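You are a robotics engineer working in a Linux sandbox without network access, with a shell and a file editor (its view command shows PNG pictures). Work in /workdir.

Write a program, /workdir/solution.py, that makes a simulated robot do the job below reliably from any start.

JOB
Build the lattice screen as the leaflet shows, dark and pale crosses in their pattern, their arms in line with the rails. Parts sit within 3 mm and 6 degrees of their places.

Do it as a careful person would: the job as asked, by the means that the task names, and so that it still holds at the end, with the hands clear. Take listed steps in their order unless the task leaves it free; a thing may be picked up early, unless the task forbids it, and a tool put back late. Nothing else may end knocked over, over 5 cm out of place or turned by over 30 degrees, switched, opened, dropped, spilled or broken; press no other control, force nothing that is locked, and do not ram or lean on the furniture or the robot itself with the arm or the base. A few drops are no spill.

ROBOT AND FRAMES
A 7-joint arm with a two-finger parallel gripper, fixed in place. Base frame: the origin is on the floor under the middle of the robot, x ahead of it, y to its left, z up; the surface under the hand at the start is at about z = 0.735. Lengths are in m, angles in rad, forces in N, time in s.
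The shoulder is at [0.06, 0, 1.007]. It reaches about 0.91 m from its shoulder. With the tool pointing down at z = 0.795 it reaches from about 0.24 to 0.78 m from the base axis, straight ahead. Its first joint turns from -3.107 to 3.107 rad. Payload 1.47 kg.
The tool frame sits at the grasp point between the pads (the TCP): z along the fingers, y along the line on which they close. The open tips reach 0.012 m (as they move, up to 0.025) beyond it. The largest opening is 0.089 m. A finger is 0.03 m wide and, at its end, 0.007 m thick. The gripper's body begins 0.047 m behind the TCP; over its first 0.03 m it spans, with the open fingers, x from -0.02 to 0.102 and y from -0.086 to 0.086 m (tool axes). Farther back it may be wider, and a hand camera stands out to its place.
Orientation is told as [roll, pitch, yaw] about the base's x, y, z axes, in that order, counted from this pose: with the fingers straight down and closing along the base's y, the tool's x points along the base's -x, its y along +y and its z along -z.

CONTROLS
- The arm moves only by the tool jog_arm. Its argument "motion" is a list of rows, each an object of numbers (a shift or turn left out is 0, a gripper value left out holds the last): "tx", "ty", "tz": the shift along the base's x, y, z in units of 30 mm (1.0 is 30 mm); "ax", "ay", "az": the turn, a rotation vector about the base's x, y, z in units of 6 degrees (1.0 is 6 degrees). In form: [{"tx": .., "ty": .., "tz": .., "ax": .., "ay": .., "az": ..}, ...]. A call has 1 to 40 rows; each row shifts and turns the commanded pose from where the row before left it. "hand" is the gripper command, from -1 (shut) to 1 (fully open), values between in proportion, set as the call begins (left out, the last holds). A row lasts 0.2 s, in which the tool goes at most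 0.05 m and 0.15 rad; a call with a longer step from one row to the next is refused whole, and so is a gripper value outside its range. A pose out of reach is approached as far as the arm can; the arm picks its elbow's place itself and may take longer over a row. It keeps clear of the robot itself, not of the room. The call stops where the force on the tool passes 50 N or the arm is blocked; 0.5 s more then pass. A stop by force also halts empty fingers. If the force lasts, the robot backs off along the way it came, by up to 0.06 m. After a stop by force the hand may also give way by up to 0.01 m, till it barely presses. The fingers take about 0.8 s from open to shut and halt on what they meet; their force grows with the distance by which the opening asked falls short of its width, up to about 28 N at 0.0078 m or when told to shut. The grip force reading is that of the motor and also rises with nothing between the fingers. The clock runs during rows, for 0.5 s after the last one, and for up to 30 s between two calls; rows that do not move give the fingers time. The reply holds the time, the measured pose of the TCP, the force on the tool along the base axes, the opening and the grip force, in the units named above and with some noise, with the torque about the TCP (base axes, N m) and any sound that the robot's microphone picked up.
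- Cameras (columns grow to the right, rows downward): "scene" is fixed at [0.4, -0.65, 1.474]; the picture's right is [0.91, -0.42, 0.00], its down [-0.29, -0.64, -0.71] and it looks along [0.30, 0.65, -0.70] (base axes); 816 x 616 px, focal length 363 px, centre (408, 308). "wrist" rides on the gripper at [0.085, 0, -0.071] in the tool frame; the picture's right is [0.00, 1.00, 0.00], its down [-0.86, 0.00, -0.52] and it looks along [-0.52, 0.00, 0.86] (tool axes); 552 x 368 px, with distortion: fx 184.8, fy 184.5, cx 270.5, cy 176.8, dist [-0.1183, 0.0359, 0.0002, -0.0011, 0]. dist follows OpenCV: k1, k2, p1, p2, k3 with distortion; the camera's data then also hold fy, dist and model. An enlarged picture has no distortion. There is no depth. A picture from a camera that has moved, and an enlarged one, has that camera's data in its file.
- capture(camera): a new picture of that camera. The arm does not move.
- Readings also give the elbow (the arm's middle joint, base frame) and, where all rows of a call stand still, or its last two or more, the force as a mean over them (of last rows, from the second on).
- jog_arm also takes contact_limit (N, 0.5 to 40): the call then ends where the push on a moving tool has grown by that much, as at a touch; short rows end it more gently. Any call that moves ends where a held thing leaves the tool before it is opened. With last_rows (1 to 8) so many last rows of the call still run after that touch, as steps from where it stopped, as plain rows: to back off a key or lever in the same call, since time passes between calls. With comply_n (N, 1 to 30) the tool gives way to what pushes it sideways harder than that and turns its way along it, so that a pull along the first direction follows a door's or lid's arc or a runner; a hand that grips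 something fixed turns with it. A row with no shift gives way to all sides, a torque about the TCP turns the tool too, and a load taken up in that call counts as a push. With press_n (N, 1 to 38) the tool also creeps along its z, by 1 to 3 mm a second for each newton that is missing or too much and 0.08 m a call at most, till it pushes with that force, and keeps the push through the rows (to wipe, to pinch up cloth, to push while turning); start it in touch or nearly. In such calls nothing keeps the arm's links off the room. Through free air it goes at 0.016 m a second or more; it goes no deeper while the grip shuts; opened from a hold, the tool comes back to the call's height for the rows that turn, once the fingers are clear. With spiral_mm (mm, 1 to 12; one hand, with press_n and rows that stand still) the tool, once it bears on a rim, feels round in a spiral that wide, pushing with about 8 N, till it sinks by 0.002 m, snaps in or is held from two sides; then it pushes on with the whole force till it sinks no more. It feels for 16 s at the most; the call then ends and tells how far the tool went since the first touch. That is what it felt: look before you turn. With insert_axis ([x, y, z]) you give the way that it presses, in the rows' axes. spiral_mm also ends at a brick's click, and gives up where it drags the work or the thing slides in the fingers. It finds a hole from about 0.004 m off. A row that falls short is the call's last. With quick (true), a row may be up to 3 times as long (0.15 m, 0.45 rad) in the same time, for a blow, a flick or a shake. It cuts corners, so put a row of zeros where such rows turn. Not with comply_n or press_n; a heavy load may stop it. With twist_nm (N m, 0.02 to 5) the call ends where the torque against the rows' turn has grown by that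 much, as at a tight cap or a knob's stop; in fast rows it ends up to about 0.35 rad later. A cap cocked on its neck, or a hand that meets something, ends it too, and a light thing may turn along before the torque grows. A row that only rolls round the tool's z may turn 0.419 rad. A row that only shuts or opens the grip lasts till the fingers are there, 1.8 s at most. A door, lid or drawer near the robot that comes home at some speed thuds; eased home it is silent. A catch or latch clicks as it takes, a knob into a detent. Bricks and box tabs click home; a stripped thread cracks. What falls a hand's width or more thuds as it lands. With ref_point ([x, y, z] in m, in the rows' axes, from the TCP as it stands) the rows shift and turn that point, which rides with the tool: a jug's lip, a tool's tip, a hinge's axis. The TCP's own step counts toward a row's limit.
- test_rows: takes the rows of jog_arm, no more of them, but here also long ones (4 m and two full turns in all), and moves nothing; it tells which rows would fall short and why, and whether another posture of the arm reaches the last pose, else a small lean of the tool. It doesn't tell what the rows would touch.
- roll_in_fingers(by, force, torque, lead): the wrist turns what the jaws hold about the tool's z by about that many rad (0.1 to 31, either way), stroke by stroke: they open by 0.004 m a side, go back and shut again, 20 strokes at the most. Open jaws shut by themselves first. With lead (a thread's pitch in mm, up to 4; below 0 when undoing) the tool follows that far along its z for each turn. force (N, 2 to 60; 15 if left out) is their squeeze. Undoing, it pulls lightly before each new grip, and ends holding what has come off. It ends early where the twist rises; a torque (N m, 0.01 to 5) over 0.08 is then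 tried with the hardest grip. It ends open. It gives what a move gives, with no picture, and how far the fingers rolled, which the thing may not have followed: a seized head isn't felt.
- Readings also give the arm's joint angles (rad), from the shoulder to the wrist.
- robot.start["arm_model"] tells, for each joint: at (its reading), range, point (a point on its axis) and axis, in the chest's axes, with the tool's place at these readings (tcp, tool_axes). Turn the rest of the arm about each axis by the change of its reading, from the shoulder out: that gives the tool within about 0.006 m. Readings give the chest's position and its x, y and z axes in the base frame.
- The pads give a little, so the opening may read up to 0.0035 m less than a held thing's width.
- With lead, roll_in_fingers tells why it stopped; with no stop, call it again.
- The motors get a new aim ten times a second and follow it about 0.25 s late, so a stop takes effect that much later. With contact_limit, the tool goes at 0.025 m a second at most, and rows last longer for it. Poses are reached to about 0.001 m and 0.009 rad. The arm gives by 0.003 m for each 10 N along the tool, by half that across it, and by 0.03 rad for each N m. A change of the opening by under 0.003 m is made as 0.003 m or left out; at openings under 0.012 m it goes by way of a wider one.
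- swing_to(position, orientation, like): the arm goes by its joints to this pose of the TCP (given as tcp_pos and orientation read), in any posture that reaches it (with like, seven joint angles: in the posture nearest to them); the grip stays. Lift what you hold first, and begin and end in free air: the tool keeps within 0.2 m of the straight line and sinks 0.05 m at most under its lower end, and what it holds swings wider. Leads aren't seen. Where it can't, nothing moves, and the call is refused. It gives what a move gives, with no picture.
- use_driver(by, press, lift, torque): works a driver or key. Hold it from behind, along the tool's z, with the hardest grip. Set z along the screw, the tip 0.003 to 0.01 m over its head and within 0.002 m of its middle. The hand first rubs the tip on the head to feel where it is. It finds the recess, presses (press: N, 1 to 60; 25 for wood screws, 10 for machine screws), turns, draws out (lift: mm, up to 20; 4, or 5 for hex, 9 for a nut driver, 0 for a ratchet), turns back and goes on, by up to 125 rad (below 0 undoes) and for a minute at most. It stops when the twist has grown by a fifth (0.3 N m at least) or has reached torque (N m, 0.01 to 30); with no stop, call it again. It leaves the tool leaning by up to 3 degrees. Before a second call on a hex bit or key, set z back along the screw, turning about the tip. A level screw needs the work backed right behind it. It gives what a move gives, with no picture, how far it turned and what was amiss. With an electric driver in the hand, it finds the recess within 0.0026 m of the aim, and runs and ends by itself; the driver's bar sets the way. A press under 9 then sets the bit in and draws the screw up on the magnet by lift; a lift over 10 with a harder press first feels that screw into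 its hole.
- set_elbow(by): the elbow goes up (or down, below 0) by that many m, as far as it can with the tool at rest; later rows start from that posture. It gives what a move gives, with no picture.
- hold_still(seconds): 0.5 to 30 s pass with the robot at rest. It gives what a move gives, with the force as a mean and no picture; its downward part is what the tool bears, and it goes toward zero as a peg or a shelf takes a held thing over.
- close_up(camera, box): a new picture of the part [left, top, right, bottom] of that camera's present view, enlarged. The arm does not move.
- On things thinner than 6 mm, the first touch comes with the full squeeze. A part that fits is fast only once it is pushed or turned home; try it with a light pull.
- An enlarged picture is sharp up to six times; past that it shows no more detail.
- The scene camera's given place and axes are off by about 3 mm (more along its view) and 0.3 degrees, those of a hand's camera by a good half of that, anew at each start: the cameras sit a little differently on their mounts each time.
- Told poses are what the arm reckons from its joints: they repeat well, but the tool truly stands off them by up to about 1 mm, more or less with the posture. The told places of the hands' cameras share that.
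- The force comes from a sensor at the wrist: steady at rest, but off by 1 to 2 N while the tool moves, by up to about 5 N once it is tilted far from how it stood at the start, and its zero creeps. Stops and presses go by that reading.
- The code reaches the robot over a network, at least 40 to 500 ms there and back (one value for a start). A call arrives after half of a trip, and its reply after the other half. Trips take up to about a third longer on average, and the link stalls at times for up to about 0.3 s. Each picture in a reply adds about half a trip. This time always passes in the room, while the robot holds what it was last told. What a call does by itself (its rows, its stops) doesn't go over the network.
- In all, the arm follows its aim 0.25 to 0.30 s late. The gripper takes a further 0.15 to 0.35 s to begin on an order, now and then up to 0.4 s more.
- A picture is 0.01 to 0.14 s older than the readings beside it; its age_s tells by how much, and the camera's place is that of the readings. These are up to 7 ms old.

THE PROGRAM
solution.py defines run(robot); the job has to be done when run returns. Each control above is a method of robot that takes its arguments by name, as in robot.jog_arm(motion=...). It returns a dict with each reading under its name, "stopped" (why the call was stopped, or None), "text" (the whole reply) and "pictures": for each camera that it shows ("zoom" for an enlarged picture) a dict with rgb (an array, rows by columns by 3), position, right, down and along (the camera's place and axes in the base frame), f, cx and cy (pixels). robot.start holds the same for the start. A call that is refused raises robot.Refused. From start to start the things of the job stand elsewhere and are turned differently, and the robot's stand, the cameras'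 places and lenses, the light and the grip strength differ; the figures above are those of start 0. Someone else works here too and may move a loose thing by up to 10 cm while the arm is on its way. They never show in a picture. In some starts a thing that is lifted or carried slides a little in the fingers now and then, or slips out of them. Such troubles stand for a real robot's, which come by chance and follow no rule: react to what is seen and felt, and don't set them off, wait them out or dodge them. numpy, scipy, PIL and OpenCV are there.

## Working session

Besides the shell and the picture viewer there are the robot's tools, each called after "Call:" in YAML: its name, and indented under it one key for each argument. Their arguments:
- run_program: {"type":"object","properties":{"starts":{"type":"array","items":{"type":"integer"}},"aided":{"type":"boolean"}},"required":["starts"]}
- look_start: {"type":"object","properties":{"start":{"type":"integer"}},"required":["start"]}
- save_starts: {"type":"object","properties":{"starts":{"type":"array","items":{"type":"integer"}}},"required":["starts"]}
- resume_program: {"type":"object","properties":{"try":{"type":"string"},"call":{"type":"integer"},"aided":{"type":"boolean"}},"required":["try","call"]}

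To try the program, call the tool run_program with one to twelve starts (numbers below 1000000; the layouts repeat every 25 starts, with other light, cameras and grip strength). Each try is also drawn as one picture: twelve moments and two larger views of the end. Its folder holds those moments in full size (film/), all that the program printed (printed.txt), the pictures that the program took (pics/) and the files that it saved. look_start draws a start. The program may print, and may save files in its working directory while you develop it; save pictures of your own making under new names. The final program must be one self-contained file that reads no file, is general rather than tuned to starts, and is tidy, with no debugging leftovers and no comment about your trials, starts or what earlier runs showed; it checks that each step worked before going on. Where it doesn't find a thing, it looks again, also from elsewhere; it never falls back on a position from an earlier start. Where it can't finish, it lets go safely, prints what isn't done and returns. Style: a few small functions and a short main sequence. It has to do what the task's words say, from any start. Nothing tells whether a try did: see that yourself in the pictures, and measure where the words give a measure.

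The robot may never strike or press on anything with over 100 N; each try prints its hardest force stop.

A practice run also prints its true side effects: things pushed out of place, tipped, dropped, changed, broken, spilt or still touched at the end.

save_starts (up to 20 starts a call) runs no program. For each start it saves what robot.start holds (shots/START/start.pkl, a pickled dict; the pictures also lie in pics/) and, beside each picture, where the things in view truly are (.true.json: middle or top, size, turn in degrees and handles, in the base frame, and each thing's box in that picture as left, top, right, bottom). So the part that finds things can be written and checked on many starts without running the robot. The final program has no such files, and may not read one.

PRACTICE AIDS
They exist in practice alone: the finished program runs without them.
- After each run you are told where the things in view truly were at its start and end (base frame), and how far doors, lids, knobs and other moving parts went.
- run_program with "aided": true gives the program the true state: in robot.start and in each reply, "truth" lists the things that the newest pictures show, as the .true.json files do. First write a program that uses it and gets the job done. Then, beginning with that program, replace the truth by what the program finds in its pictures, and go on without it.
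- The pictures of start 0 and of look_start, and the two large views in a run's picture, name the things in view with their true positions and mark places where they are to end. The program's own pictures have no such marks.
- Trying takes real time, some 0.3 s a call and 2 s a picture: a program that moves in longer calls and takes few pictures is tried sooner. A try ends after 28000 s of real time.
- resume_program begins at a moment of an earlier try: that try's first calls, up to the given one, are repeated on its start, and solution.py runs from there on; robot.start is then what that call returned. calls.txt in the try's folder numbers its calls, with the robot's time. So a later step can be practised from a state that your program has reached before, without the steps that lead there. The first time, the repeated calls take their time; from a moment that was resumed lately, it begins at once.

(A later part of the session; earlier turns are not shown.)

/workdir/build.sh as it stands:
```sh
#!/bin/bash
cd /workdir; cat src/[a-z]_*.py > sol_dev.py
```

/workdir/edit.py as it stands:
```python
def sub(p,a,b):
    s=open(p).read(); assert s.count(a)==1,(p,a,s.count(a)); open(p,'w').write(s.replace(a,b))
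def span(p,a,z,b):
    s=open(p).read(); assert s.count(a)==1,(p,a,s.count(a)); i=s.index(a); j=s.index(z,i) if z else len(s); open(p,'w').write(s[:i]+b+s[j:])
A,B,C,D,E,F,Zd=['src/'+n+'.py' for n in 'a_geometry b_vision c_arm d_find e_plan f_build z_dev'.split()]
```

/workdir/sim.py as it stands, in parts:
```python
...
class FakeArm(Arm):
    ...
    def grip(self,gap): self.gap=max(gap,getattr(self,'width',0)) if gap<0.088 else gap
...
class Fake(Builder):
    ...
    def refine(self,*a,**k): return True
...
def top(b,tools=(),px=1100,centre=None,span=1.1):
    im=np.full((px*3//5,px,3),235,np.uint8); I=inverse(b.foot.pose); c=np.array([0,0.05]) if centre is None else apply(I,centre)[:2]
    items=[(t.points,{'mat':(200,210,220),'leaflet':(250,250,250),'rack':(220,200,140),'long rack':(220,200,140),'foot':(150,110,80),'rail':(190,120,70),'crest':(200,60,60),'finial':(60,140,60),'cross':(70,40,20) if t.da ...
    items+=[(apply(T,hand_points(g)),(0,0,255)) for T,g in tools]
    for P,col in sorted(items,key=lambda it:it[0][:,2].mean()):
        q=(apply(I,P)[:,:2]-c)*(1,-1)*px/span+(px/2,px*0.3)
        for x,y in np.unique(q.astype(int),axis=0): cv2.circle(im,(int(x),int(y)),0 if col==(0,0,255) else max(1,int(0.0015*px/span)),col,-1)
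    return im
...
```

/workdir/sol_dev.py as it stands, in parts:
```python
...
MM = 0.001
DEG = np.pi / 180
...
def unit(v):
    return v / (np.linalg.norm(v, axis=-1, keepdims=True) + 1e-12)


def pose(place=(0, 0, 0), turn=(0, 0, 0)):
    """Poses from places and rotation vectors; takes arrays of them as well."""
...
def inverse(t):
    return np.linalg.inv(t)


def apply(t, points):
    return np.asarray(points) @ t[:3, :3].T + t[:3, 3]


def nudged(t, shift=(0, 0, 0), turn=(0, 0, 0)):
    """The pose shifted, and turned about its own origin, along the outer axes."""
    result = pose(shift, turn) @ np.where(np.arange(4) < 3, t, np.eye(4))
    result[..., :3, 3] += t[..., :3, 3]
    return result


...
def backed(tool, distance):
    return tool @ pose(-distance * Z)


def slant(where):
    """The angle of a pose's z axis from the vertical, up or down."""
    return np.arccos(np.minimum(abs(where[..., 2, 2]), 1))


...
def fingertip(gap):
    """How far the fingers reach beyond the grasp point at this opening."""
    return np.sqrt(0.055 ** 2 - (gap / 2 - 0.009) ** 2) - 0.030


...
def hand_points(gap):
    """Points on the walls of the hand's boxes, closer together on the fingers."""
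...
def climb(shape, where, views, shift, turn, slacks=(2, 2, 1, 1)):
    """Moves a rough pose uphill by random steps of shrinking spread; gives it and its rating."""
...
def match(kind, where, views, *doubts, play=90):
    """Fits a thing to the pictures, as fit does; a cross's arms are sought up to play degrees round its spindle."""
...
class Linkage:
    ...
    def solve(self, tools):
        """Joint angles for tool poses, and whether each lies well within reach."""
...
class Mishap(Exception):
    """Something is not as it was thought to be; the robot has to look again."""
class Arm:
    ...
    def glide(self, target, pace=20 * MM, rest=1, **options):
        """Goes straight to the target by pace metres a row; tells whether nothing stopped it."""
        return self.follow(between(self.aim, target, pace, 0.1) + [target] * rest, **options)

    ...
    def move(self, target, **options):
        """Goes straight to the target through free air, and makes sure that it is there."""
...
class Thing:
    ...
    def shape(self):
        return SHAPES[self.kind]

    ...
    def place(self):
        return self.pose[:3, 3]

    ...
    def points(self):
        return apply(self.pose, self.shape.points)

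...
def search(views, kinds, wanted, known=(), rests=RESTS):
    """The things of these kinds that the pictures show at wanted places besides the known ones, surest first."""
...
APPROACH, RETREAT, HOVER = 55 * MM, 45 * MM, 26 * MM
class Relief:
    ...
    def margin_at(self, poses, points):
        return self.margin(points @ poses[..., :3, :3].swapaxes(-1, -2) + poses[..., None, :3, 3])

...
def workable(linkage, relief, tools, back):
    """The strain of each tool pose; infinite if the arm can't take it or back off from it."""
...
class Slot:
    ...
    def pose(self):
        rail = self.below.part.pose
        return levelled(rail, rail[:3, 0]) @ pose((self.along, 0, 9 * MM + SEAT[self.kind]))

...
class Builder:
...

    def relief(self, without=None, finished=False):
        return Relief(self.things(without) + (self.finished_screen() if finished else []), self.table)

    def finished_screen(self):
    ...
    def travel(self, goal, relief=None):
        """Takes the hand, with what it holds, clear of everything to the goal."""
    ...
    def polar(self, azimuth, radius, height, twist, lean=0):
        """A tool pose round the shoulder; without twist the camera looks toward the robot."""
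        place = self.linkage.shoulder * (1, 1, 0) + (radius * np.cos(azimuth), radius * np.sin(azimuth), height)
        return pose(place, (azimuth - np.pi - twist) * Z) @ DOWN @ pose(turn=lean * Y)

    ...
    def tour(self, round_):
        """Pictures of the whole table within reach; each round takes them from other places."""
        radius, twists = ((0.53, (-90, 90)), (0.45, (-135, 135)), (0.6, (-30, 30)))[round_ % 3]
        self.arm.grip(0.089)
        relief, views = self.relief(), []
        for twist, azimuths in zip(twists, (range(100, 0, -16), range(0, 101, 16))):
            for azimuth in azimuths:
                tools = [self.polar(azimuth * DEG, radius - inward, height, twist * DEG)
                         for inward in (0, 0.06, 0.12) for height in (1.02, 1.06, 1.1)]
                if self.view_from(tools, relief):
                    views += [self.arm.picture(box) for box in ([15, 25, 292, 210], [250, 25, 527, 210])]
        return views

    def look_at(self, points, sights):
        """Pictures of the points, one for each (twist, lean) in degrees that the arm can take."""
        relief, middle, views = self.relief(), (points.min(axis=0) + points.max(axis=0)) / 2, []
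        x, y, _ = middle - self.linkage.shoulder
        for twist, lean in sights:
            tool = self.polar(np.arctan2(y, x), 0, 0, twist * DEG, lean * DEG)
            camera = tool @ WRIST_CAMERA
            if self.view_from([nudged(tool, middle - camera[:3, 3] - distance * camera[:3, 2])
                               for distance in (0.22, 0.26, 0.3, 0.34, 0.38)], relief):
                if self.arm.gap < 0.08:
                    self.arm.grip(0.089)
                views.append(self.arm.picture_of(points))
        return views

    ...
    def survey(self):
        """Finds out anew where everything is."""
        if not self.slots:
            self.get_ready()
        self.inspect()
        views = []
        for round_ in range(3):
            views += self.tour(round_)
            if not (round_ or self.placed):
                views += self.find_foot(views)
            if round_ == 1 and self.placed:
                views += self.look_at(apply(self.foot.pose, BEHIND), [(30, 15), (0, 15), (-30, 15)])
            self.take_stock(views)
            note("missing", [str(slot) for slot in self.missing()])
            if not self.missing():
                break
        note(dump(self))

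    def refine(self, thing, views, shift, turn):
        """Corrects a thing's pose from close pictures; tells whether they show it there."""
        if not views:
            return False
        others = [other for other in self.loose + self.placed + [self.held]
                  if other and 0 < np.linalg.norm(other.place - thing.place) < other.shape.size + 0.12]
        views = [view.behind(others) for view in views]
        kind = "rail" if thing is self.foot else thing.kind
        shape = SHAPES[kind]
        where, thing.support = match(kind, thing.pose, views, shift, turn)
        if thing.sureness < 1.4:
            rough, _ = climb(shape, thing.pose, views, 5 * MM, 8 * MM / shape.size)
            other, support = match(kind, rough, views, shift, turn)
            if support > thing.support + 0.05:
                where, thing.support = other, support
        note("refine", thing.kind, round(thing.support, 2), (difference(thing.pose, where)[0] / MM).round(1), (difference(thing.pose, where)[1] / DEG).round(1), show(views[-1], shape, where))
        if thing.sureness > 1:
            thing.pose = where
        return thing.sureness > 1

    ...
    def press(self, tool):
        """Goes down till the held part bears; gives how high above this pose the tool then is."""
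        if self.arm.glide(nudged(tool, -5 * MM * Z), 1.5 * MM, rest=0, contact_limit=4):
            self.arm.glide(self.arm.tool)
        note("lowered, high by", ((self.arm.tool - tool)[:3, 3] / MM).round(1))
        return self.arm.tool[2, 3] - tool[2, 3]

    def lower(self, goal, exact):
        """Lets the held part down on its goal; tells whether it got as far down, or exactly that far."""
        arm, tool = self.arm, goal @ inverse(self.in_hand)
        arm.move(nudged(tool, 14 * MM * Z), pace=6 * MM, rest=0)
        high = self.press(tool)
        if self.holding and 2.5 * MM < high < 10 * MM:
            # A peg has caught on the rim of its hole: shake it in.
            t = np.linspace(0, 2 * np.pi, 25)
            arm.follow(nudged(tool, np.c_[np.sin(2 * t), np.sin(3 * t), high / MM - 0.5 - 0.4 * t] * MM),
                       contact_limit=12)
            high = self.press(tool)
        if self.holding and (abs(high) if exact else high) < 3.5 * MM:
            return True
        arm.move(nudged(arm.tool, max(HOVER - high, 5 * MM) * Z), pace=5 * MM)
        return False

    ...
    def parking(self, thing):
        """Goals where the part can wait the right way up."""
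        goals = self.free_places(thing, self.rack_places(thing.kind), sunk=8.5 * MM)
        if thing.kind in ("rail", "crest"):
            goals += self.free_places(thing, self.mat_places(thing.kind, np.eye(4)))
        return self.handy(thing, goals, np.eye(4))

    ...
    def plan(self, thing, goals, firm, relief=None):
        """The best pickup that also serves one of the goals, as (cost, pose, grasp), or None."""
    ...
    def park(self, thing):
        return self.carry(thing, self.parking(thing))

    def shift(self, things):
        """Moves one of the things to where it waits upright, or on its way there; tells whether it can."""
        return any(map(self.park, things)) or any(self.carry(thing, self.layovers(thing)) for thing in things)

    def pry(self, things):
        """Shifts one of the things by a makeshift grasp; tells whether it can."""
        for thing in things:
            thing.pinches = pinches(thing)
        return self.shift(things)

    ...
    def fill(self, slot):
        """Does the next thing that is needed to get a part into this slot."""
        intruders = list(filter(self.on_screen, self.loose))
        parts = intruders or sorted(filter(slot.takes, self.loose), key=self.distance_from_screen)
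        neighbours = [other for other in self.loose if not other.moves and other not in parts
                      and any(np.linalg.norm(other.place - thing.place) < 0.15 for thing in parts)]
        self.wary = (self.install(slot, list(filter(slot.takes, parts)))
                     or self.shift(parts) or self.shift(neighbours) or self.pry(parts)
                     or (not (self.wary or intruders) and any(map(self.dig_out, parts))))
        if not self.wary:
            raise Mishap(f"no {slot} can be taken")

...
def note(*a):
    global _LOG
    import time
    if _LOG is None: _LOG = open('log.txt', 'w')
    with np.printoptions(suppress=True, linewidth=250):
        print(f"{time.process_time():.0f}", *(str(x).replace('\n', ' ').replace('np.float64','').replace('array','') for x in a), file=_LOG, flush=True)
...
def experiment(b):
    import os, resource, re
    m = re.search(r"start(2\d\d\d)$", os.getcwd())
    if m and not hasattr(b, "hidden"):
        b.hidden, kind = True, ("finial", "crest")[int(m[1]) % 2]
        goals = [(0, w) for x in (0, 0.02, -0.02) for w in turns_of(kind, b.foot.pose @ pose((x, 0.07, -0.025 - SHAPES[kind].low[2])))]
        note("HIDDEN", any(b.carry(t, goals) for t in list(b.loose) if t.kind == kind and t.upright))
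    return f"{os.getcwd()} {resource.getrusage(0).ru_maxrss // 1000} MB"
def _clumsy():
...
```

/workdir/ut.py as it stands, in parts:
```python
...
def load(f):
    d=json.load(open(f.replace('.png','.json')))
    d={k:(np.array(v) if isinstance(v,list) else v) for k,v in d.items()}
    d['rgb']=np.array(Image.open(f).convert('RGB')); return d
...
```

View /workdir/m.png

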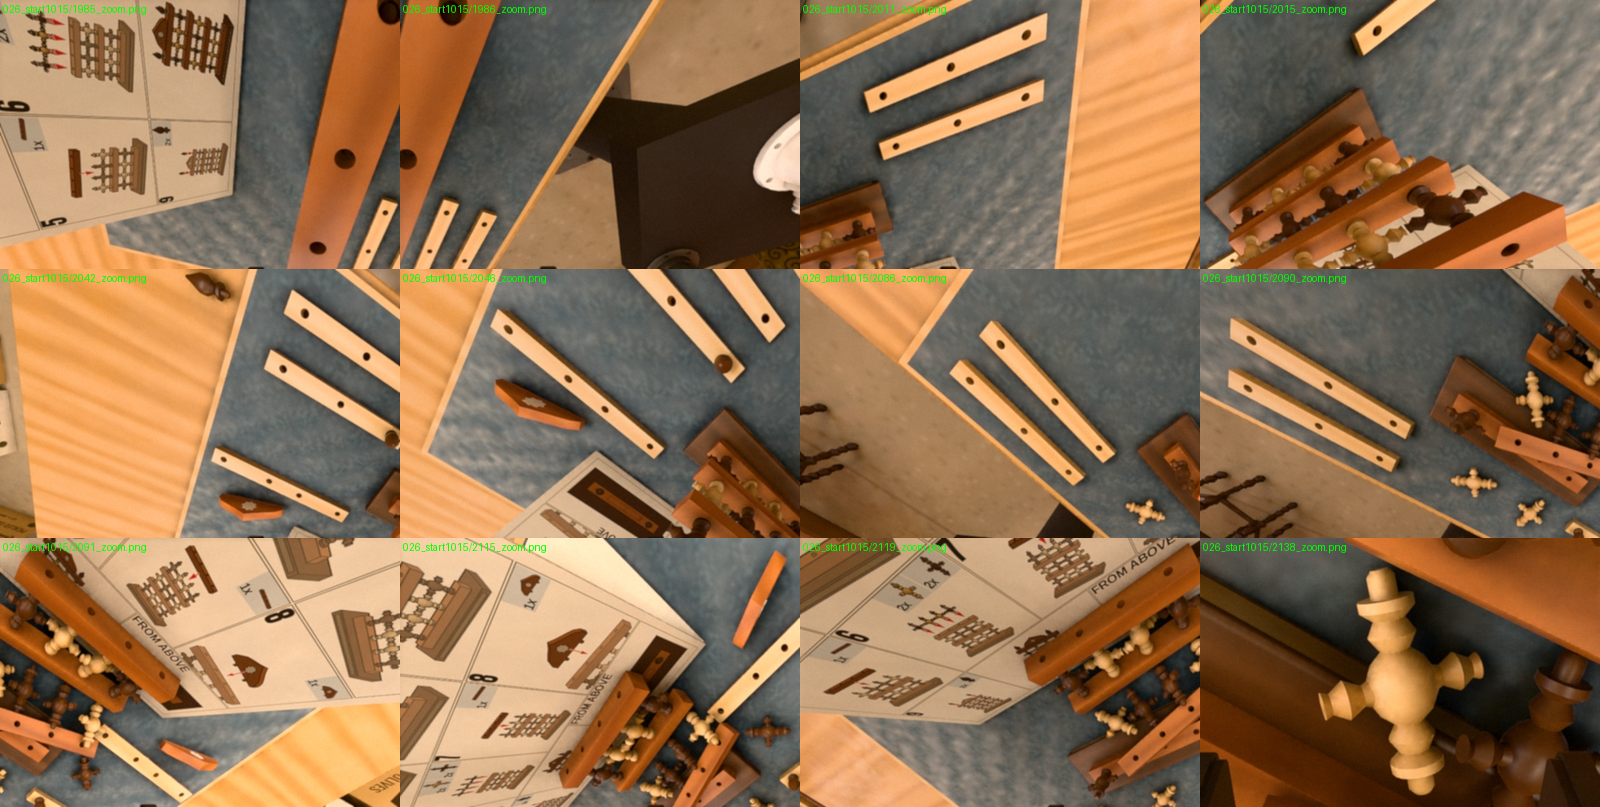

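```bash
cd /workdir; for f in runs/01[6-9]_*/log.txt runs/02*_*/log.txt; do grep -H -B1 "did not stay" $f | grep -v "^--" | cut -c1-140; done; grep -h "Looking" runs/023*/printed.txt; grep -n "def hand_points" -B22 -A14 src/a_geometry.py
```

```text
runs/021_start1000/log.txt-1096 refine cross 0.21 [ 4.6 -1.6  4.9] [ -0.1 -19.3 -61.8] fit302
runs/021_start1000/log.txt:1096 MISHAP the cross did not stay as it was put 
runs/021_start1000/log.txt-1517 refine cross 0.16 [-0.3 -0.9  0.2] [ -0.4   2.  -70.4] fit364
runs/021_start1000/log.txt:1517 MISHAP the cross did not stay as it was put 
runs/021_start1000/log.txt-1935 refine cross 0.13 [-0.1 -0.5 -0.1] [ 0.1 -1.1 42.8] fit425
runs/021_start1000/log.txt:1935 MISHAP the cross did not stay as it was put 
runs/021_start1000/log.txt-2350 refine cross 0.21 [17.8 -2.  -5.9] [-8.3  8.4 -2.5] fit480
runs/021_start1000/log.txt:2350 MISHAP the cross did not stay as it was put 
runs/021_start1000/log.txt-4713 refine rail 0.46 [ 6.9 -6.3  6.9] [ 0.9 -2.8  0. ] fit723
runs/021_start1000/log.txt:4713 MISHAP the rail did not stay as it was put 
runs/026_start1015/log.txt-1134 refine rail 0.46 [-0.1  0.8  0.3] [-0.3  0.   0.1] fit245
runs/026_start1015/log.txt:1134 MISHAP the rail did not stay as it was put 
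runs/026_start2017/log.txt-3237 refine rail 0.43 [7.9 5.8 2. ] [-2.4  5.9  0.8] fit554
runs/026_start2017/log.txt:3237 MISHAP the rail did not stay as it was put 
Looking again: no dark cross can be taken
Looking again: no dark cross can be taken
Looking again: no dark cross can be taken
Looking again: no dark cross can be taken
Looking again: no dark cross can be taken
Looking again: there is no free way
Looking again: the arm is held up on its way
Looking again: the arm is held up on its way
Looking again: the arm was stopped: stopped in row 4: the held thing left the tool; the commanded pose is now the measured one
Looking again: the crest is not in the fingers
Looking again: the cross has slipped
256-DOWN = frame((0, 0, 0), -X, Y, -Z)
257-WRIST_CAMERA = frame((0.085, 0, -0.071), Y, (-0.856, 0, -0.517), (-0.517, 0, 0.856))
258-
259-
260-def fingertip(gap):
261-    """How far the fingers reach beyond the grasp point at this opening."""
262-    return np.sqrt(0.055 ** 2 - (gap / 2 - 0.009) ** 2) - 0.030
263-
264-
265-def hand_boxes(gap):
266-    """Boxes that enclose the hand, as low and high bounds along the tool's axes."""
267-    g, t = gap / 2 / MM, fingertip(gap) / MM
268-    finger = [(-15, 15, g, g + 7, t - 14, t), (-15, 15, g, g + 12, t - 40, t - 12),
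269-              (-12, 12, g, g + 22, t - 52, t - 34), (-12, 12, g, g + 35, t - 72, t - 48),
270-              (-12, 12, 30, max(g + 42, 72), -100, -47)]
271-    other = [(x0, x1, -y1, -y0, z0, z1) for x0, x1, y0, y1, z0, z1 in finger]
272-    body = [(-24, 24, -56, 56, -90, -47), (-42, 42, -52, 52, -190, -85), (-62, -30, -25, 25, -150, -85)]
273-    camera = [(68, 104, -16, 16, -100, -60), (30, 85, -7, 7, -135, -80)]
274-    return np.reshape(finger + other + body + camera, (-1, 3, 2)) * MM
275-
276-
277-@functools.cache
278:def hand_points(gap):
279-    """Points on the walls of the hand's boxes, closer together on the fingers."""
280-    walls = []
281-    for box in hand_boxes(gap):
282-        points = lattice(*box.T, 6 * MM if box[2, 1] > -30 * MM else 11 * MM)
283-        walls.append(points[np.isclose(points[..., None], box).any(axis=(1, 2))])
284-    return np.vstack(walls)
```

```bash
cd /workdir; cat > /tmp/e.py <<'E'
from edit import *
# stricter seat
sub(F,'''        if self.holding and (abs(high) if exact else high) < 3.5 * MM:
''','''        if self.holding and (-3.5 * MM < high < 2.5 * MM if exact else high < 3.5 * MM):
''')
# perched starts
sub(F,'''        if thing.sureness < 1.4:
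            rough, _ = climb(shape, thing.pose, views, 5 * MM, 8 * MM / shape.size)
            other, support = match(kind, rough, views, shift, turn)
''','''        guesses = [climb(shape, thing.pose, views, 5 * MM, 8 * MM / shape.size)[0]] if thing.sureness < 1.4 else []
        if thing.sureness < 1.1 and thing.kind in ("rail", "crest"):    # it may be perched on a peg
            guesses += [nudged(thing.pose, lift * MM * Z, tilt * DEG * thing.pose[:3, 1])
                        for lift, tilt in ((4, -3), (4, 3), (8, 0))]
        for guess in guesses:
            other, support = match(kind, guess, views, shift, turn)
''')
# keep clear of the whole screen while parts are unaccounted for
sub(F,'''        relief, views = self.relief(), []
        for twist, azimuths''','''        relief, views = self.relief(finished=round_ > 0 or len(self.placed) > 13), []
        for twist, azimuths''')
sub(F,'''    def look_at(self, points, sights):''','''    def look_at(self, points, sights, finished=False):''')
sub(F,'''        relief, middle, views = self.relief(), (points''','''        relief, middle, views = self.relief(finished=finished), (points''')
sub(F,'''[(30, 15), (0, 15), (-30, 15)])''','''[(30, 15), (0, 15), (-30, 15)], finished=True)''')
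sub(F,'''    def relief(self, without=None, finished=False):
''','''    def relief(self, without=None, finished=False):
        """What the hand has to keep clear of; with finished, the screen counts as if it were whole."""
''')
sub(F,'''    def pry(self, things):
''','''    def drags(self, thing):
        """Yields tool poses with the shut fingertips on the part's middle, and free ways to pull it in."""
        x, y, _ = thing.place - self.linkage.shoulder
        relief, azimuth, hand = self.relief(without=thing), np.arctan2(y, x), hand_points(0)
        for length, lean, aside in itertools.product((0.09, 0.06, 0.04), (35, 45, 55), (0, -25, 25, -50, 50)):
            tool = self.polar(azimuth, 0, 0, 0, lean * DEG)
            tip = apply(tool, (-15 * MM, 0, fingertip(0)))
            tool = nudged(tool, np.r_[thing.place[:2], thing.points[:, 2].max()] - tip)
            pulls = np.outer(np.linspace(0, -length, 5), pose(turn=(azimuth + aside * DEG) * Z)[:3, 0])
            tools = nudged(tool, pulls)
            if (workable(self.linkage, relief, tools, APPROACH).max() < np.inf and relief.margin_at(tools, hand).all()
                    and relief.margin_at(nudged(thing.pose, pulls[1:] + 5 * MM * Z), thing.shape.skin).all()):
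                yield tool, pulls[-1]

    def drag(self, thing):
        """Pulls a part that lies flat at the edge of the arm's reach nearer; tells whether it can."""
        arm, far = self.arm, np.linalg.norm((thing.place - self.linkage.shoulder)[:2]) > 0.72
        flat = thing.kind == "rail" or not thing.upright
        tool, pull = next(self.drags(thing), (None, None)) if far and flat else (None, None)
        note("DRAG", thing.kind, thing.place.round(3), pull, tool is not None and round(slant(tool) / DEG))
        if tool is None:
            return False
        arm.grip(0)
        self.travel(backed(nudged(tool, 10 * MM * Z), APPROACH))
        arm.move(nudged(tool, 10 * MM * Z), pace=10 * MM)
        if abs(self.press(tool)) > 4 * MM:
            raise Mishap(f"the {thing.kind} is not where it was")
        arm.glide(nudged(arm.aim, -MM * Z))
        if not arm.glide(nudged(arm.aim, pull), 5 * MM, contact_limit=20):
            raise Mishap(f"the {thing.kind} does not come along")
        arm.move(backed(nudged(arm.aim, 10 * MM * Z), 0), pace=5 * MM)
        arm.move(backed(arm.aim, RETREAT))
        thing.pose = nudged(thing.pose, pull)
        if not self.refine(thing, self.look_at(thing.points, [(30, 30), (-30, 30)]), 3, 5):
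            raise Mishap(f"the {thing.kind} did not stay under the fingertips")
        return True

    def pry(self, things):
''')
sub(F,'''                     or self.shift(parts) or self.shift(neighbours) or self.pry(parts)
''','''                     or self.shift(parts) or any(map(self.drag, parts)) or self.shift(neighbours) or self.pry(parts)
''')
sub(Zd,'''    return f"{os.getcwd()}''','''    if re.search(r"start(3\\d\\d\\d)$", os.getcwd()):
        b.n = getattr(b, "n", 0) + 1
        for _ in range(3 * (b.n < 3)):
            b.drag(max((t for t in b.loose if t.kind == "rail"), key=lambda t: np.linalg.norm((t.place - b.linkage.shoulder)[:2])))
        b.slots = []; b.loose = []
    return f"{os.getcwd()}''')
E
PYTHONPATH=. python /tmp/e.py; ./build.sh; cat > t_drag.py <<'E'
import sim
from sim import *
np.set_printoptions(suppress=True,precision=3)
for f in ('runs/026_start1017/lay001.pkl','runs/026_start1017/lay142.pkl','lay13.pkl','lay14.pkl'):
    sim.layout=lambda s:pickle.load(open(f,'rb')); b=Fake(17)
    for t in b.loose:
        if t.kind=='rail':
            D=list(b.drags(t)); print(f,t.place,np.linalg.norm((t.place-b.linkage.shoulder)[:2]).round(3),len(D),[(round(slant(a)/DEG),p.round(3)[:2]) for a,p in D[:3]])
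            if D: print('   low', (apply(D[0][0],hand_points(0))[:,2].min()-t.points[:,2].max()).round(4))
E
OMP_NUM_THREADS=1 python t_drag.py
```

```text
runs/026_start1017/lay001.pkl [0.66  0.292 0.754] 0.667 0 []
runs/026_start1017/lay001.pkl [0.32  0.805 0.754] 0.846 2 [(35, array([ 0.005, -0.04 ])), (35, array([ 0.021, -0.034]))]
   low 0.0
runs/026_start1017/lay001.pkl [0.214 0.717 0.754] 0.733 0 []
runs/026_start1017/lay142.pkl [0.32  0.804 0.753] 0.845 11 [(35, array([-0.028, -0.086])), (35, array([-0.061, -0.066])), (35, array([-0.083, -0.034]))]
   low 0.0
lay13.pkl [0.249 0.775 0.753] 0.798 10 [(35, array([ 0.053, -0.073])), (35, array([-0.038, -0.047])), (35, array([ 0.012, -0.059]))]
   low 0.0
lay13.pkl [0.178 0.702 0.753] 0.712 0 []
lay13.pkl [0.553 0.297 0.754] 0.575 0 []
lay14.pkl [0.404 0.574 0.754] 0.669 0 []
lay14.pkl [0.836 0.088 0.754] 0.781 6 [(35, array([-0.043,  0.041])), (35, array([-0.033, -0.05 ])), (35, array([-0.038,  0.013]))]
   low 0.0
lay14.pkl [0.27  0.602 0.754] 0.638 0 []
```

```bash
cd /workdir; cp sol_dev.py solution.py
```

```text
(no output)
```

Call:
run_program:
  starts: [3017,3013]

```text
start 3017: the program ran to its end; ended at 508 s after 307 calls; force stops 0; side effects: none; picture: runs/027_start3017/film.png
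truly, at the start (base frame, m): dark turned cross middle [0.262, 0.403, 0.778], turned 152.0 degrees; pale turned cross middle [0.396, 0.396, 0.778], turned -170.0 degrees; pale turned cross middle [0.467, 0.209, 0.778], turned -143.0 degrees; dark turned cross middle [0.046, 0.651, 0.745], turned 15.0 degrees; lattice rail middle [0.213, 0.716, 0.753], turned -60.0 degrees; pale turned cross middle [0.599, 0.094, 0.778], turned 116.0 degrees; dark turned cross middle [0.226, 0.552, 0.778], turned -121.0 degrees; dark turned cross middle [0.304, 0.446, 0.778], turned -153.0 degrees; pale turned cross middle [0.479, 0.311, 0.778], turned 117.0 degrees; lattice rail middle [0.319, 0.803, 0.753], turned -179.0 degrees; dark turned cross middle [0.332, 0.4, 0.778], turned -127.0 degrees; pale turned cross middle [0.39, 0.286, 0.778], turned 130.0 degrees; pale turned cross middle [0.635, 0.235, 0.778], turned -47.0 degrees; dark turned cross middle [0.362, 0.612, 0.778], turned -139.0 degrees; lattice rail middle [0.659, 0.291, 0.753], turned -45.0 degrees; arched crest middle [0.658, 0.353, 0.768], turned 127.0 degrees
truly, at the end (base frame, m): dark turned cross middle [0.262, 0.403, 0.778], turned 152.0 degrees; pale turned cross middle [0.396, 0.396, 0.778], turned -170.0 degrees; pale turned cross middle [0.467, 0.209, 0.778], turned -143.0 degrees; dark turned cross middle [0.046, 0.651, 0.745], turned 15.0 degrees; lattice rail middle [0.213, 0.716, 0.753], turned -60.0 degrees; pale turned cross middle [0.599, 0.094, 0.778], turned 116.0 degrees; dark turned cross middle [0.226, 0.552, 0.778], turned -121.0 degrees; dark turned cross middle [0.304, 0.446, 0.778], turned -153.0 degrees; pale turned cross middle [0.479, 0.311, 0.778], turned 117.0 degrees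; lattice rail middle [0.319, 0.803, 0.753], turned -179.0 degrees; dark turned cross middle [0.332, 0.4, 0.778], turned -127.0 degrees; pale turned cross middle [0.39, 0.286, 0.778], turned 130.0 degrees; pale turned cross middle [0.635, 0.235, 0.778], turned -47.0 degrees; dark turned cross middle [0.362, 0.612, 0.778], turned -139.0 degrees; lattice rail middle [0.659, 0.291, 0.753], turned -45.0 degrees; arched crest middle [0.658, 0.353, 0.768], turned 127.0 degrees
Looking again: the rail did not stay under the fingertips
Looking again: the rail did not stay under the fingertips
The screen is built.

start 3013: the program ran to its end; ended at 541 s after 308 calls; force stops 0; side effects: none; picture: runs/027_start3013/film.png
truly, at the start (base frame, m): dark turned cross middle [0.146, 0.688, 0.762], turned -32.0 degrees; pale turned cross middle [0.301, 0.436, 0.778], turned 92.0 degrees; pale turned cross middle [0.267, 0.319, 0.778], turned 111.0 degrees; dark turned cross middle [0.085, 0.544, 0.778], turned -110.0 degrees; lattice rail middle [0.178, 0.701, 0.753], turned -45.0 degrees; pale turned cross middle [0.52, 0.151, 0.778], turned -77.0 degrees; dark turned cross middle [-0.003, 0.781, 0.745], turned -127.0 degrees; dark turned cross middle [0.183, 0.415, 0.778], turned -17.0 degrees; pale turned cross middle [0.257, 0.402, 0.778], turned 140.0 degrees; lattice rail middle [0.249, 0.774, 0.753], turned -42.0 degrees; dark turned cross middle [0.266, 0.502, 0.778], turned 134.0 degrees; pale turned cross middle [0.699, 0.34, 0.778], turned -147.0 degrees; pale turned cross middle [0.386, 0.378, 0.778], turned 147.0 degrees; dark turned cross middle [0.085, 0.798, 0.769], turned -156.0 degrees; lattice rail middle [0.552, 0.296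, 0.753], turned -44.0 degrees; arched crest middle [0.581, 0.362, 0.768], turned -34.0 degrees
truly, at the end (base frame, m): dark turned cross middle [0.146, 0.688, 0.762], turned -32.0 degrees; pale turned cross middle [0.301, 0.436, 0.778], turned 92.0 degrees; pale turned cross middle [0.267, 0.319, 0.778], turned 111.0 degrees; dark turned cross middle [0.085, 0.544, 0.778], turned -110.0 degrees; lattice rail middle [0.178, 0.701, 0.753], turned -45.0 degrees; pale turned cross middle [0.52, 0.151, 0.778], turned -77.0 degrees; dark turned cross middle [-0.003, 0.781, 0.745], turned -127.0 degrees; dark turned cross middle [0.183, 0.415, 0.778], turned -17.0 degrees; pale turned cross middle [0.257, 0.402, 0.778], turned 140.0 degrees; lattice rail middle [0.251, 0.774, 0.753], turned -42.0 degrees; dark turned cross middle [0.266, 0.502, 0.778], turned 134.0 degrees; pale turned cross middle [0.699, 0.34, 0.778], turned -147.0 degrees; pale turned cross middle [0.386, 0.378, 0.778], turned 147.0 degrees; dark turned cross middle [0.085, 0.798, 0.769], turned -156.0 degrees; lattice rail middle [0.552, 0.296, 0.753], turned -44.0 degrees; arched crest middle [0.581, 0.362, 0.768], turned -34.0 degrees
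Looking again: the rail did not stay under the fingertips
Looking again: the rail did not stay under the fingertips
The screen is built.
```

```bash
cd /workdir; grep -A12 -m1 DRAG runs/027_start3017/log.txt | cut -c1-150; cat > /tmp/e.py <<'E'
from edit import *
span(F,'    def drags(self, thing):','    def pry(self','''    def hooks(self, thing):
        """Yields tool poses with the shut fingers just beyond the part, each with a free way to pull it in."""
        x, y, _ = thing.place - self.linkage.shoulder
        whole, rest, hand = self.relief(), self.relief(without=thing), hand_points(0)
        bearings = np.arctan2(y, x) + np.arange(-40, 41, 5) * DEG
        outward = np.c_[np.cos(bearings), np.sin(bearings), 0 * bearings]
        squarest = np.argsort(abs(outward @ thing.pose[:3, 0]))[:7]
        for length, lean, i in itertools.product((0.08, 0.055, 0.035), range(25, 51, 5), squarest):
            tool = self.polar(bearings[i], 0, 0, 0, lean * DEG)
            tip = apply(tool, (-15 * MM, 0, fingertip(0)))
            tool = nudged(tool, np.r_[thing.place[:2], thing.points[:, 2].min() + 5 * MM] - tip)
            tools = nudged(tool, np.outer(np.arange(60) * MM, outward[i]))
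            for tool in tools[whole.margin_at(tools, hand) >= 4 * MM][:1]:
                pulls = np.linspace(0, -length * outward[i], 9)
                if (workable(self.linkage, rest, nudged(tool, pulls), APPROACH).max() < np.inf
                        and rest.margin_at(nudged(tool, pulls), hand).all()
                        and rest.margin_at(nudged(thing.pose, pulls[1:] + 5 * MM * Z), thing.shape.skin).all()):
                    yield tool, pulls[-1]

    def drag(self, thing):
        """Pulls a part that lies flat at the edge of the arm's reach nearer; tells whether it can."""
        arm, far = self.arm, np.linalg.norm((thing.place - self.linkage.shoulder)[:2]) > 0.72
        flat = thing.kind == "rail" or not thing.upright
        tool, pull = next(self.hooks(thing), (None, None)) if far and flat else (None, None)
        note("DRAG", thing.kind, thing.place.round(3), pull, tool is not None and round(slant(tool) / DEG))
        if tool is None:
            return False
        arm.grip(0)
        self.travel(backed(tool, APPROACH))
        if not all(arm.glide(target, 5 * MM, contact_limit=8) for target in (tool, nudged(tool, pull))):
            raise Mishap(f"the {thing.kind} does not come along")
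        slack = -8 * MM * unit(pull)
        arm.move(nudged(arm.aim, slack))
        arm.move(backed(arm.aim, RETREAT), pace=10 * MM)
        thing.pose = nudged(thing.pose, pull + slack)
        if not self.refine(thing, self.look_at(thing.points, [(30, 30), (-30, 30)]), 3, 5):
            raise Mishap(f"the {thing.kind} has turned on the way")
        return True

''')
E
PYTHONPATH=. python /tmp/e.py; ./build.sh; sed -i 's/b.drags/b.hooks/; s/if D: print.*/if D: print("  tip off", np.linalg.norm((apply(D[0][0],(-0.015,0,fingertip(0)))-t.place)[:2]))/' t_drag.py; OMP_NUM_THREADS=1 python t_drag.py; cp sol_dev.py solution.py
```

```text
78 DRAG rail [0.319 0.804 0.75 ] [ 0.00497351 -0.0396896  -0.        ] 35
78     150.9 [0.4511, 0.4983, 0.8721] [0.0, 0.002, -0.708] F [0.1, 0.9, -0.1] gap 0.0 j 0.307 -1.41 None
78     154.2 [0.3633, 0.6659, 0.8721] [0.211, 0.304, -1.394] F [0.0, 0.9, 0.3] gap 0.0 j 0.18 -0.457 None
78     157.1 [0.3074, 0.7712, 0.842] [-0.005, 0.609, -1.88] F [0.1, 0.7, 0.7] gap 0.0 j 0.084 0.061 None
78     158.0 [0.3073, 0.7712, 0.8422] [-0.005, 0.609, -1.88] F [-0.1, 0.7, 0.8] gap 0.0 j 0.084 0.061 None
78     158.8 [0.3092, 0.7729, 0.8445] [0.006, 0.614, -1.885] F [0.1, 0.6, 0.5] gap 0.0 j 0.068 0.077 None
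78     160.9 [0.3185, 0.8033, 0.7989] [0.004, 0.614, -1.885] F [0.0, 0.7, 0.6] gap 0.0 j 0.073 0.054 None
78     163.7 [0.3188, 0.8031, 0.7896] [0.003, 0.612, -1.885] F [-0.1, 0.3, 1.5] gap 0.0 j 0.073 0.052 stopped in row 10: the force on the tool changed
78 lowered, high by [0.3 0.4 0.8]
78     164.8 [0.3188, 0.8033, 0.7896] [0.004, 0.614, -1.885] F [0.0, 0.9, 2.3] gap 0.0 j 0.073 0.052 None
78     167.2 [0.3234, 0.7633, 0.7888] [0.004, 0.614, -1.885] F [0.2, 1.0, 0.2] gap 0.0 j 0.077 0.054 None
78     168.7 [0.3234, 0.7633, 0.7985] [0.004, 0.614, -1.885] F [0.2, 0.8, 0.3] gap 0.0 j 0.08 0.052 None
78     170.2 [0.315, 0.7383, 0.8353] [0.004, 0.614, -1.885] F [-0.1, 0.8, 0.3] gap 0.0 j 0.082 0.063 None
runs/026_start1017/lay001.pkl [0.66  0.292 0.754] 0.667 0 []
runs/026_start1017/lay001.pkl [0.32  0.805 0.754] 0.846 0 []
runs/026_start1017/lay001.pkl [0.214 0.717 0.754] 0.733 0 []
runs/026_start1017/lay142.pkl [0.32  0.804 0.753] 0.845 0 []
lay13.pkl [0.249 0.775 0.753] 0.798 49 [(30, array([-0.034, -0.043])), (30, array([-0.031, -0.046])), (30, array([-0.026, -0.048]))]
  tip off 0.02799999999999994
lay13.pkl [0.178 0.702 0.753] 0.712 0 []
lay13.pkl [0.553 0.297 0.754] 0.575 4 [(25, array([-0.02 , -0.029])), (25, array([-0.017, -0.031])), (30, array([-0.017, -0.031]))]
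  tip off 0.02700000000000002
lay14.pkl [0.404 0.574 0.754] 0.669 14 [(25, array([-0.025, -0.024])), (25, array([-0.023, -0.026])), (25, array([-0.027, -0.022]))]
  tip off 0.02500000000000003
lay14.pkl [0.836 0.088 0.754] 0.781 54 [(25, array([-0.047, -0.029])), (25, array([-0.049, -0.024])), (25, array([-0.051, -0.02 ]))]
  tip off 0.02800000000000002
lay14.pkl [0.27  0.602 0.754] 0.638 6 [(25, array([-0.02 , -0.029])), (25, array([-0.028, -0.02 ])), (25, array([-0.017, -0.031]))]
  tip off 0.026000000000000023
```

```bash
cd /workdir; cat > /tmp/r.py <<'E'
import sim
from sim import *
np.set_printoptions(suppress=True,precision=3)
sim.layout=lambda s:pickle.load(open('runs/026_start1017/lay142.pkl','rb')); b=Fake(17)
t=[t for t in b.loose if t.kind=='rail'][0]; x,y,_=t.place-b.linkage.shoulder; az=np.arctan2(y,x); rest=b.relief(without=t)
print(apply(inverse(b.foot.pose),t.place), b.linkage.shoulder)
for lean in range(25,66,5):
    tool=b.polar(az,0,0,0,lean*DEG); tip=apply(tool,(-0.015,0,fingertip(0)))
    R=np.arange(0.8,0.95,0.002); tools=nudged(tool,np.c_[b.linkage.shoulder[0]+R*np.cos(az),b.linkage.shoulder[1]+R*np.sin(az),0.749+0*R]-tip)
    ok=b.linkage.solve(tools)[1]; ok2=workable(b.linkage,rest,tools,APPROACH)<np.inf
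    print(lean,R[ok].max(initial=0).round(3),R[ok2].max(initial=0).round(3),rest.margin_at(tools,hand_points(0))[::5]*1000)
cv2.imwrite('m.png',top(b)[...,::-1])
E
PYTHONPATH=. python /tmp/r.py
```

```text
Traceback (most recent call last):
  File "/tmp/r.py", line 1, in <module>
    import sim
  File "/workdir/sim.py", line 2, in <module>
    import sys, pickle, time, os, numpy as np, cv2
ModuleNotFoundError: No module named 'cv2'
```

```bash
cd /workdir; cp /tmp/r.py t_reach.py; python t_reach.py
```

```text
[-0.337  0.122 -0.016] [0.06  0.    1.007]
25 0.818 0.818 [4. 4. 4. 4. 4. 4. 4. 4. 4. 4. 4. 4. 4. 4. 4.]
30 0.834 0.834 [4. 4. 4. 4. 4. 4. 4. 4. 4. 4. 4. 4. 4. 4. 4.]
35 0.85 0.85 [4. 4. 4. 4. 4. 4. 4. 4. 4. 4. 4. 4. 4. 4. 4.]
40 0.862 0.862 [4. 4. 4. 4. 4. 4. 4. 4. 4. 4. 4. 4. 4. 4. 4.]
45 0.874 0.874 [4. 4. 4. 4. 4. 4. 4. 4. 4. 4. 4. 4. 4. 4. 4.]
50 0.882 0.0 [4. 4. 4. 4. 4. 4. 4. 4. 4. 4. 4. 4. 4. 4. 4.]
55 0.0 0.0 [4. 0. 2. 4. 4. 4. 4. 4. 4. 4. 4. 4. 4. 4. 4.]
60 0.0 0.0 [0. 0. 0. 0. 2. 4. 4. 4. 4. 4. 4. 4. 4. 4. 4.]
65 0.0 0.0 [0. 0. 0. 0. 0. 0. 0. 2. 4. 4. 4. 4. 4. 4. 4.]
```

```bash
cd /workdir; cat > /tmp/e.py <<'E'
from edit import *
span(F,'    def hooks(self, thing):','    def pry(self','''    def hooks(self, thing):
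        """Yields tool poses with the shut fingers just beyond the part, each with a free way to pull it in."""
        x, y, _ = thing.place - self.linkage.shoulder
        whole, rest, hand = self.relief(), self.relief(without=thing), hand_points(0)
        bearings = np.arctan2(y, x) + np.arange(-30, 31, 10) * DEG
        outward = np.c_[np.cos(bearings), np.sin(bearings), 0 * bearings]
        near_end = -thing.shape.size * thing.pose[:2, 0] * np.sign(thing.pose[:2, 0] @ (x, y))
        for length, share, lean, i in itertools.product((0.075, 0.055, 0.035), (0, 0.35, 0.7), range(25, 48, 3),
                                                        np.argsort(abs(outward @ thing.pose[:3, 0]))):
            tool = self.polar(bearings[i], 0, 0, 0, lean * DEG)
            spot = np.r_[thing.place[:2] + share * near_end, thing.points[:, 2].min() + 7 * MM]
            tools = nudged(tool, spot - apply(tool, (-15 * MM, 0, fingertip(0))) + np.outer(range(60), MM * outward[i]))
            for tool in tools[whole.margin_at(tools, hand) >= 4 * MM][:1]:
                pulls = np.linspace(0, -length * outward[i], 9)
                if (workable(self.linkage, rest, nudged(tool, pulls), APPROACH).max() < np.inf
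                        and rest.margin_at(nudged(tool, pulls), hand).all()
                        and rest.margin_at(nudged(thing.pose, pulls[1:] + 5 * MM * Z), thing.shape.skin).all()):
                    yield tool, pulls[-1]

    def drag(self, thing):
        """Pulls a part that lies flat at the edge of the arm's reach nearer, if it can; then it is sought anew."""
        arm, far = self.arm, np.linalg.norm((thing.place - self.linkage.shoulder)[:2]) > 0.72
        for tool, pull in self.hooks(thing) if far and (thing.kind == "rail" or not thing.upright) else ():
            note("DRAG", thing.kind, thing.place.round(3), pull, round(slant(tool) / DEG))
            arm.grip(0)
            self.travel(backed(tool, APPROACH))
            if not all(arm.glide(target, 5 * MM, contact_limit=8) for target in (tool, nudged(tool, pull))):
                raise Mishap(f"the {thing.kind} does not come along")
            arm.glide(nudged(arm.aim, -8 * MM * unit(pull)))
            raise Mishap(f"the {thing.kind} has been pulled nearer")

''')
span(Zd,'        for _ in range(3 * (b.n < 3)):','        b.slots = []','''        far = max((t for t in b.loose if t.kind == "rail"), key=lambda t: np.linalg.norm((t.place - b.linkage.shoulder)[:2]))
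        if b.n == 1:
            note("PARKED", b.park(min((t for t in b.loose if t.kind == "rail" and t is not far), key=lambda t: np.linalg.norm(t.place - far.place))))
        if b.n < 3:
            note("CAN", bool(b.plan(far, b.parking(far), False)))
            b.drag(far)
''')
E
PYTHONPATH=.:$PYTHONPATH python /tmp/e.py; ./build.sh; time OMP_NUM_THREADS=1 python t_drag.py; cp sol_dev.py solution.py
```

```text
runs/026_start1017/lay001.pkl [0.66  0.292 0.754] 0.667 0 []
runs/026_start1017/lay001.pkl [0.32  0.805 0.754] 0.846 10 [(43, array([ 0.002, -0.055])), (40, array([ 0.002, -0.055])), (43, array([ 0.001, -0.035]))]
  tip off 0.046937854092283744
runs/026_start1017/lay001.pkl [0.214 0.717 0.754] 0.733 0 []
runs/026_start1017/lay142.pkl [0.32  0.804 0.753] 0.845 12 [(37, array([-0.01 , -0.074])), (37, array([-0.008, -0.054])), (40, array([ 0.002, -0.055]))]
  tip off 0.07245404118800927
lay13.pkl [0.249 0.775 0.753] 0.798 116 [(37, array([ 0.008, -0.075])), (40, array([ 0.008, -0.075])), (34, array([ 0.008, -0.075]))]
  tip off 0.04899999999999999
lay13.pkl [0.178 0.702 0.753] 0.712 0 []
lay13.pkl [0.553 0.297 0.754] 0.575 34 [(25, array([-0.017, -0.031])), (25, array([-0.034, -0.007])), (25, array([-0.035, -0.001]))]
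  tip off 0.02799999999999998
lay14.pkl [0.404 0.574 0.754] 0.669 73 [(25, array([-0.023, -0.026])), (25, array([-0.027, -0.022])), (25, array([-0.018, -0.03 ]))]
  tip off 0.024000000000000018
lay14.pkl [0.836 0.088 0.754] 0.781 74 [(25, array([-0.067, -0.033])), (28, array([-0.067, -0.033])), (28, array([-0.075, -0.008]))]
  tip off 0.029999999999999888
lay14.pkl [0.27  0.602 0.754] 0.638 36 [(25, array([ 0.01 , -0.054])), (28, array([ 0.01 , -0.054])), (31, array([ 0.01 , -0.054]))]
  tip off 0.05000000000000005
real	2m12.057s
user	2m11.869s
sys	0m0.160s
```

Call:
run_program:
  starts: [3017,3014]

```text
start 3017: the program ran to its end; ended at 357 s after 209 calls; force stops 0; side effects: none; picture: runs/028_start3017/film.png
truly, at the start (base frame, m): dark turned cross middle [0.262, 0.403, 0.778], turned 152.0 degrees; pale turned cross middle [0.396, 0.396, 0.778], turned -170.0 degrees; pale turned cross middle [0.467, 0.209, 0.778], turned -143.0 degrees; dark turned cross middle [0.046, 0.651, 0.745], turned 15.0 degrees; lattice rail middle [0.213, 0.716, 0.753], turned -60.0 degrees; pale turned cross middle [0.599, 0.094, 0.778], turned 116.0 degrees; dark turned cross middle [0.226, 0.552, 0.778], turned -121.0 degrees; dark turned cross middle [0.304, 0.446, 0.778], turned -153.0 degrees; pale turned cross middle [0.479, 0.311, 0.778], turned 117.0 degrees; lattice rail middle [0.319, 0.803, 0.753], turned -179.0 degrees; dark turned cross middle [0.332, 0.4, 0.778], turned -127.0 degrees; pale turned cross middle [0.39, 0.286, 0.778], turned 130.0 degrees; pale turned cross middle [0.635, 0.235, 0.778], turned -47.0 degrees; dark turned cross middle [0.362, 0.612, 0.778], turned -139.0 degrees; lattice rail middle [0.659,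 0.291, 0.753], turned -45.0 degrees; arched crest middle [0.658, 0.353, 0.768], turned 127.0 degrees
truly, at the end (base frame, m): dark turned cross middle [0.262, 0.403, 0.778], turned 152.0 degrees; pale turned cross middle [0.396, 0.396, 0.778], turned -170.0 degrees; pale turned cross middle [0.467, 0.209, 0.778], turned -143.0 degrees; dark turned cross middle [0.046, 0.651, 0.745], turned 15.0 degrees; lattice rail middle [0.24, 0.672, 0.753], turned -45.0 degrees; pale turned cross middle [0.599, 0.094, 0.778], turned 116.0 degrees; dark turned cross middle [0.226, 0.552, 0.778], turned -121.0 degrees; dark turned cross middle [0.304, 0.446, 0.778], turned -153.0 degrees; pale turned cross middle [0.479, 0.311, 0.778], turned 117.0 degrees; lattice rail middle [0.307, 0.754, 0.753], turned 179.0 degrees; dark turned cross middle [0.332, 0.4, 0.778], turned -127.0 degrees; pale turned cross middle [0.39, 0.286, 0.778], turned 130.0 degrees; pale turned cross middle [0.635, 0.235, 0.778], turned -47.0 degrees; dark turned cross middle [0.362, 0.612, 0.778], turned -139.0 degrees; lattice rail middle [0.659, 0.291, 0.753], turned -45.0 degrees; arched crest middle [0.658, 0.353, 0.768], turned 127.0 degrees
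Looking again: the rail has been pulled nearer
The screen is built.

start 3014: the program ran to its end; ended at 449 s after 281 calls; force stops 0; side effects: none; picture: runs/028_start3014/film.png
truly, at the start (base frame, m): dark turned cross middle [0.209, 0.536, 0.778], turned 39.0 degrees; pale turned cross middle [0.638, 0.0, 0.778], turned -36.0 degrees; pale turned cross middle [0.549, 0.05, 0.778], turned -78.0 degrees; dark turned cross middle [0.259, 0.467, 0.762], turned 135.0 degrees; lattice rail middle [0.27, 0.603, 0.753], turned 137.0 degrees; pale turned cross middle [0.537, 0.233, 0.778], turned -54.0 degrees; dark turned cross middle [0.193, 0.394, 0.778], turned 106.0 degrees; dark turned cross middle [0.344, 0.359, 0.778], turned 140.0 degrees; pale turned cross middle [0.67, 0.118, 0.778], turned 94.0 degrees; lattice rail middle [0.404, 0.574, 0.753], turned -45.0 degrees; dark turned cross middle [0.456, 0.244, 0.778], turned 164.0 degrees; pale turned cross middle [0.884, 0.177, 0.778], turned 120.0 degrees; pale turned cross middle [0.624, 0.185, 0.778], turned -41.0 degrees; dark turned cross middle [0.286, 0.504, 0.778], turned -57.0 degrees; lattice rail middle [0.837, 0.088, 0.753], turned 139.0 degrees; arched crest middle [0.75, 0.243, 0.772], turned 24.0 degrees
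truly, at the end (base frame, m): dark turned cross middle [0.209, 0.536, 0.778], turned 39.0 degrees; pale turned cross middle [0.638, 0.0, 0.778], turned -36.0 degrees; pale turned cross middle [0.549, 0.05, 0.778], turned -78.0 degrees; dark turned cross middle [0.259, 0.467, 0.762], turned 135.0 degrees; lattice rail middle [0.27, 0.603, 0.753], turned 137.0 degrees; pale turned cross middle [0.537, 0.233, 0.778], turned -54.0 degrees; dark turned cross middle [0.193, 0.394, 0.778], turned 106.0 degrees; dark turned cross middle [0.344, 0.359, 0.778], turned 140.0 degrees; pale turned cross middle [0.67, 0.118, 0.778], turned 94.0 degrees; lattice rail middle [0.396, 0.572, 0.753], turned -45.0 degrees; dark turned cross middle [0.456, 0.244, 0.778], turned 164.0 degrees; pale turned cross middle [0.884, 0.177, 0.778], turned 120.0 degrees; pale turned cross middle [0.624, 0.185, 0.778], turned -41.0 degrees; dark turned cross middle [0.286, 0.504, 0.778], turned -57.0 degrees; lattice rail middle [0.781, 0.056, 0.753], turned 118.0 degrees; arched crest middle [0.75, 0.243, 0.772], turned 24.0 degrees
Looking again: the rail has been pulled nearer
The screen is built.
```

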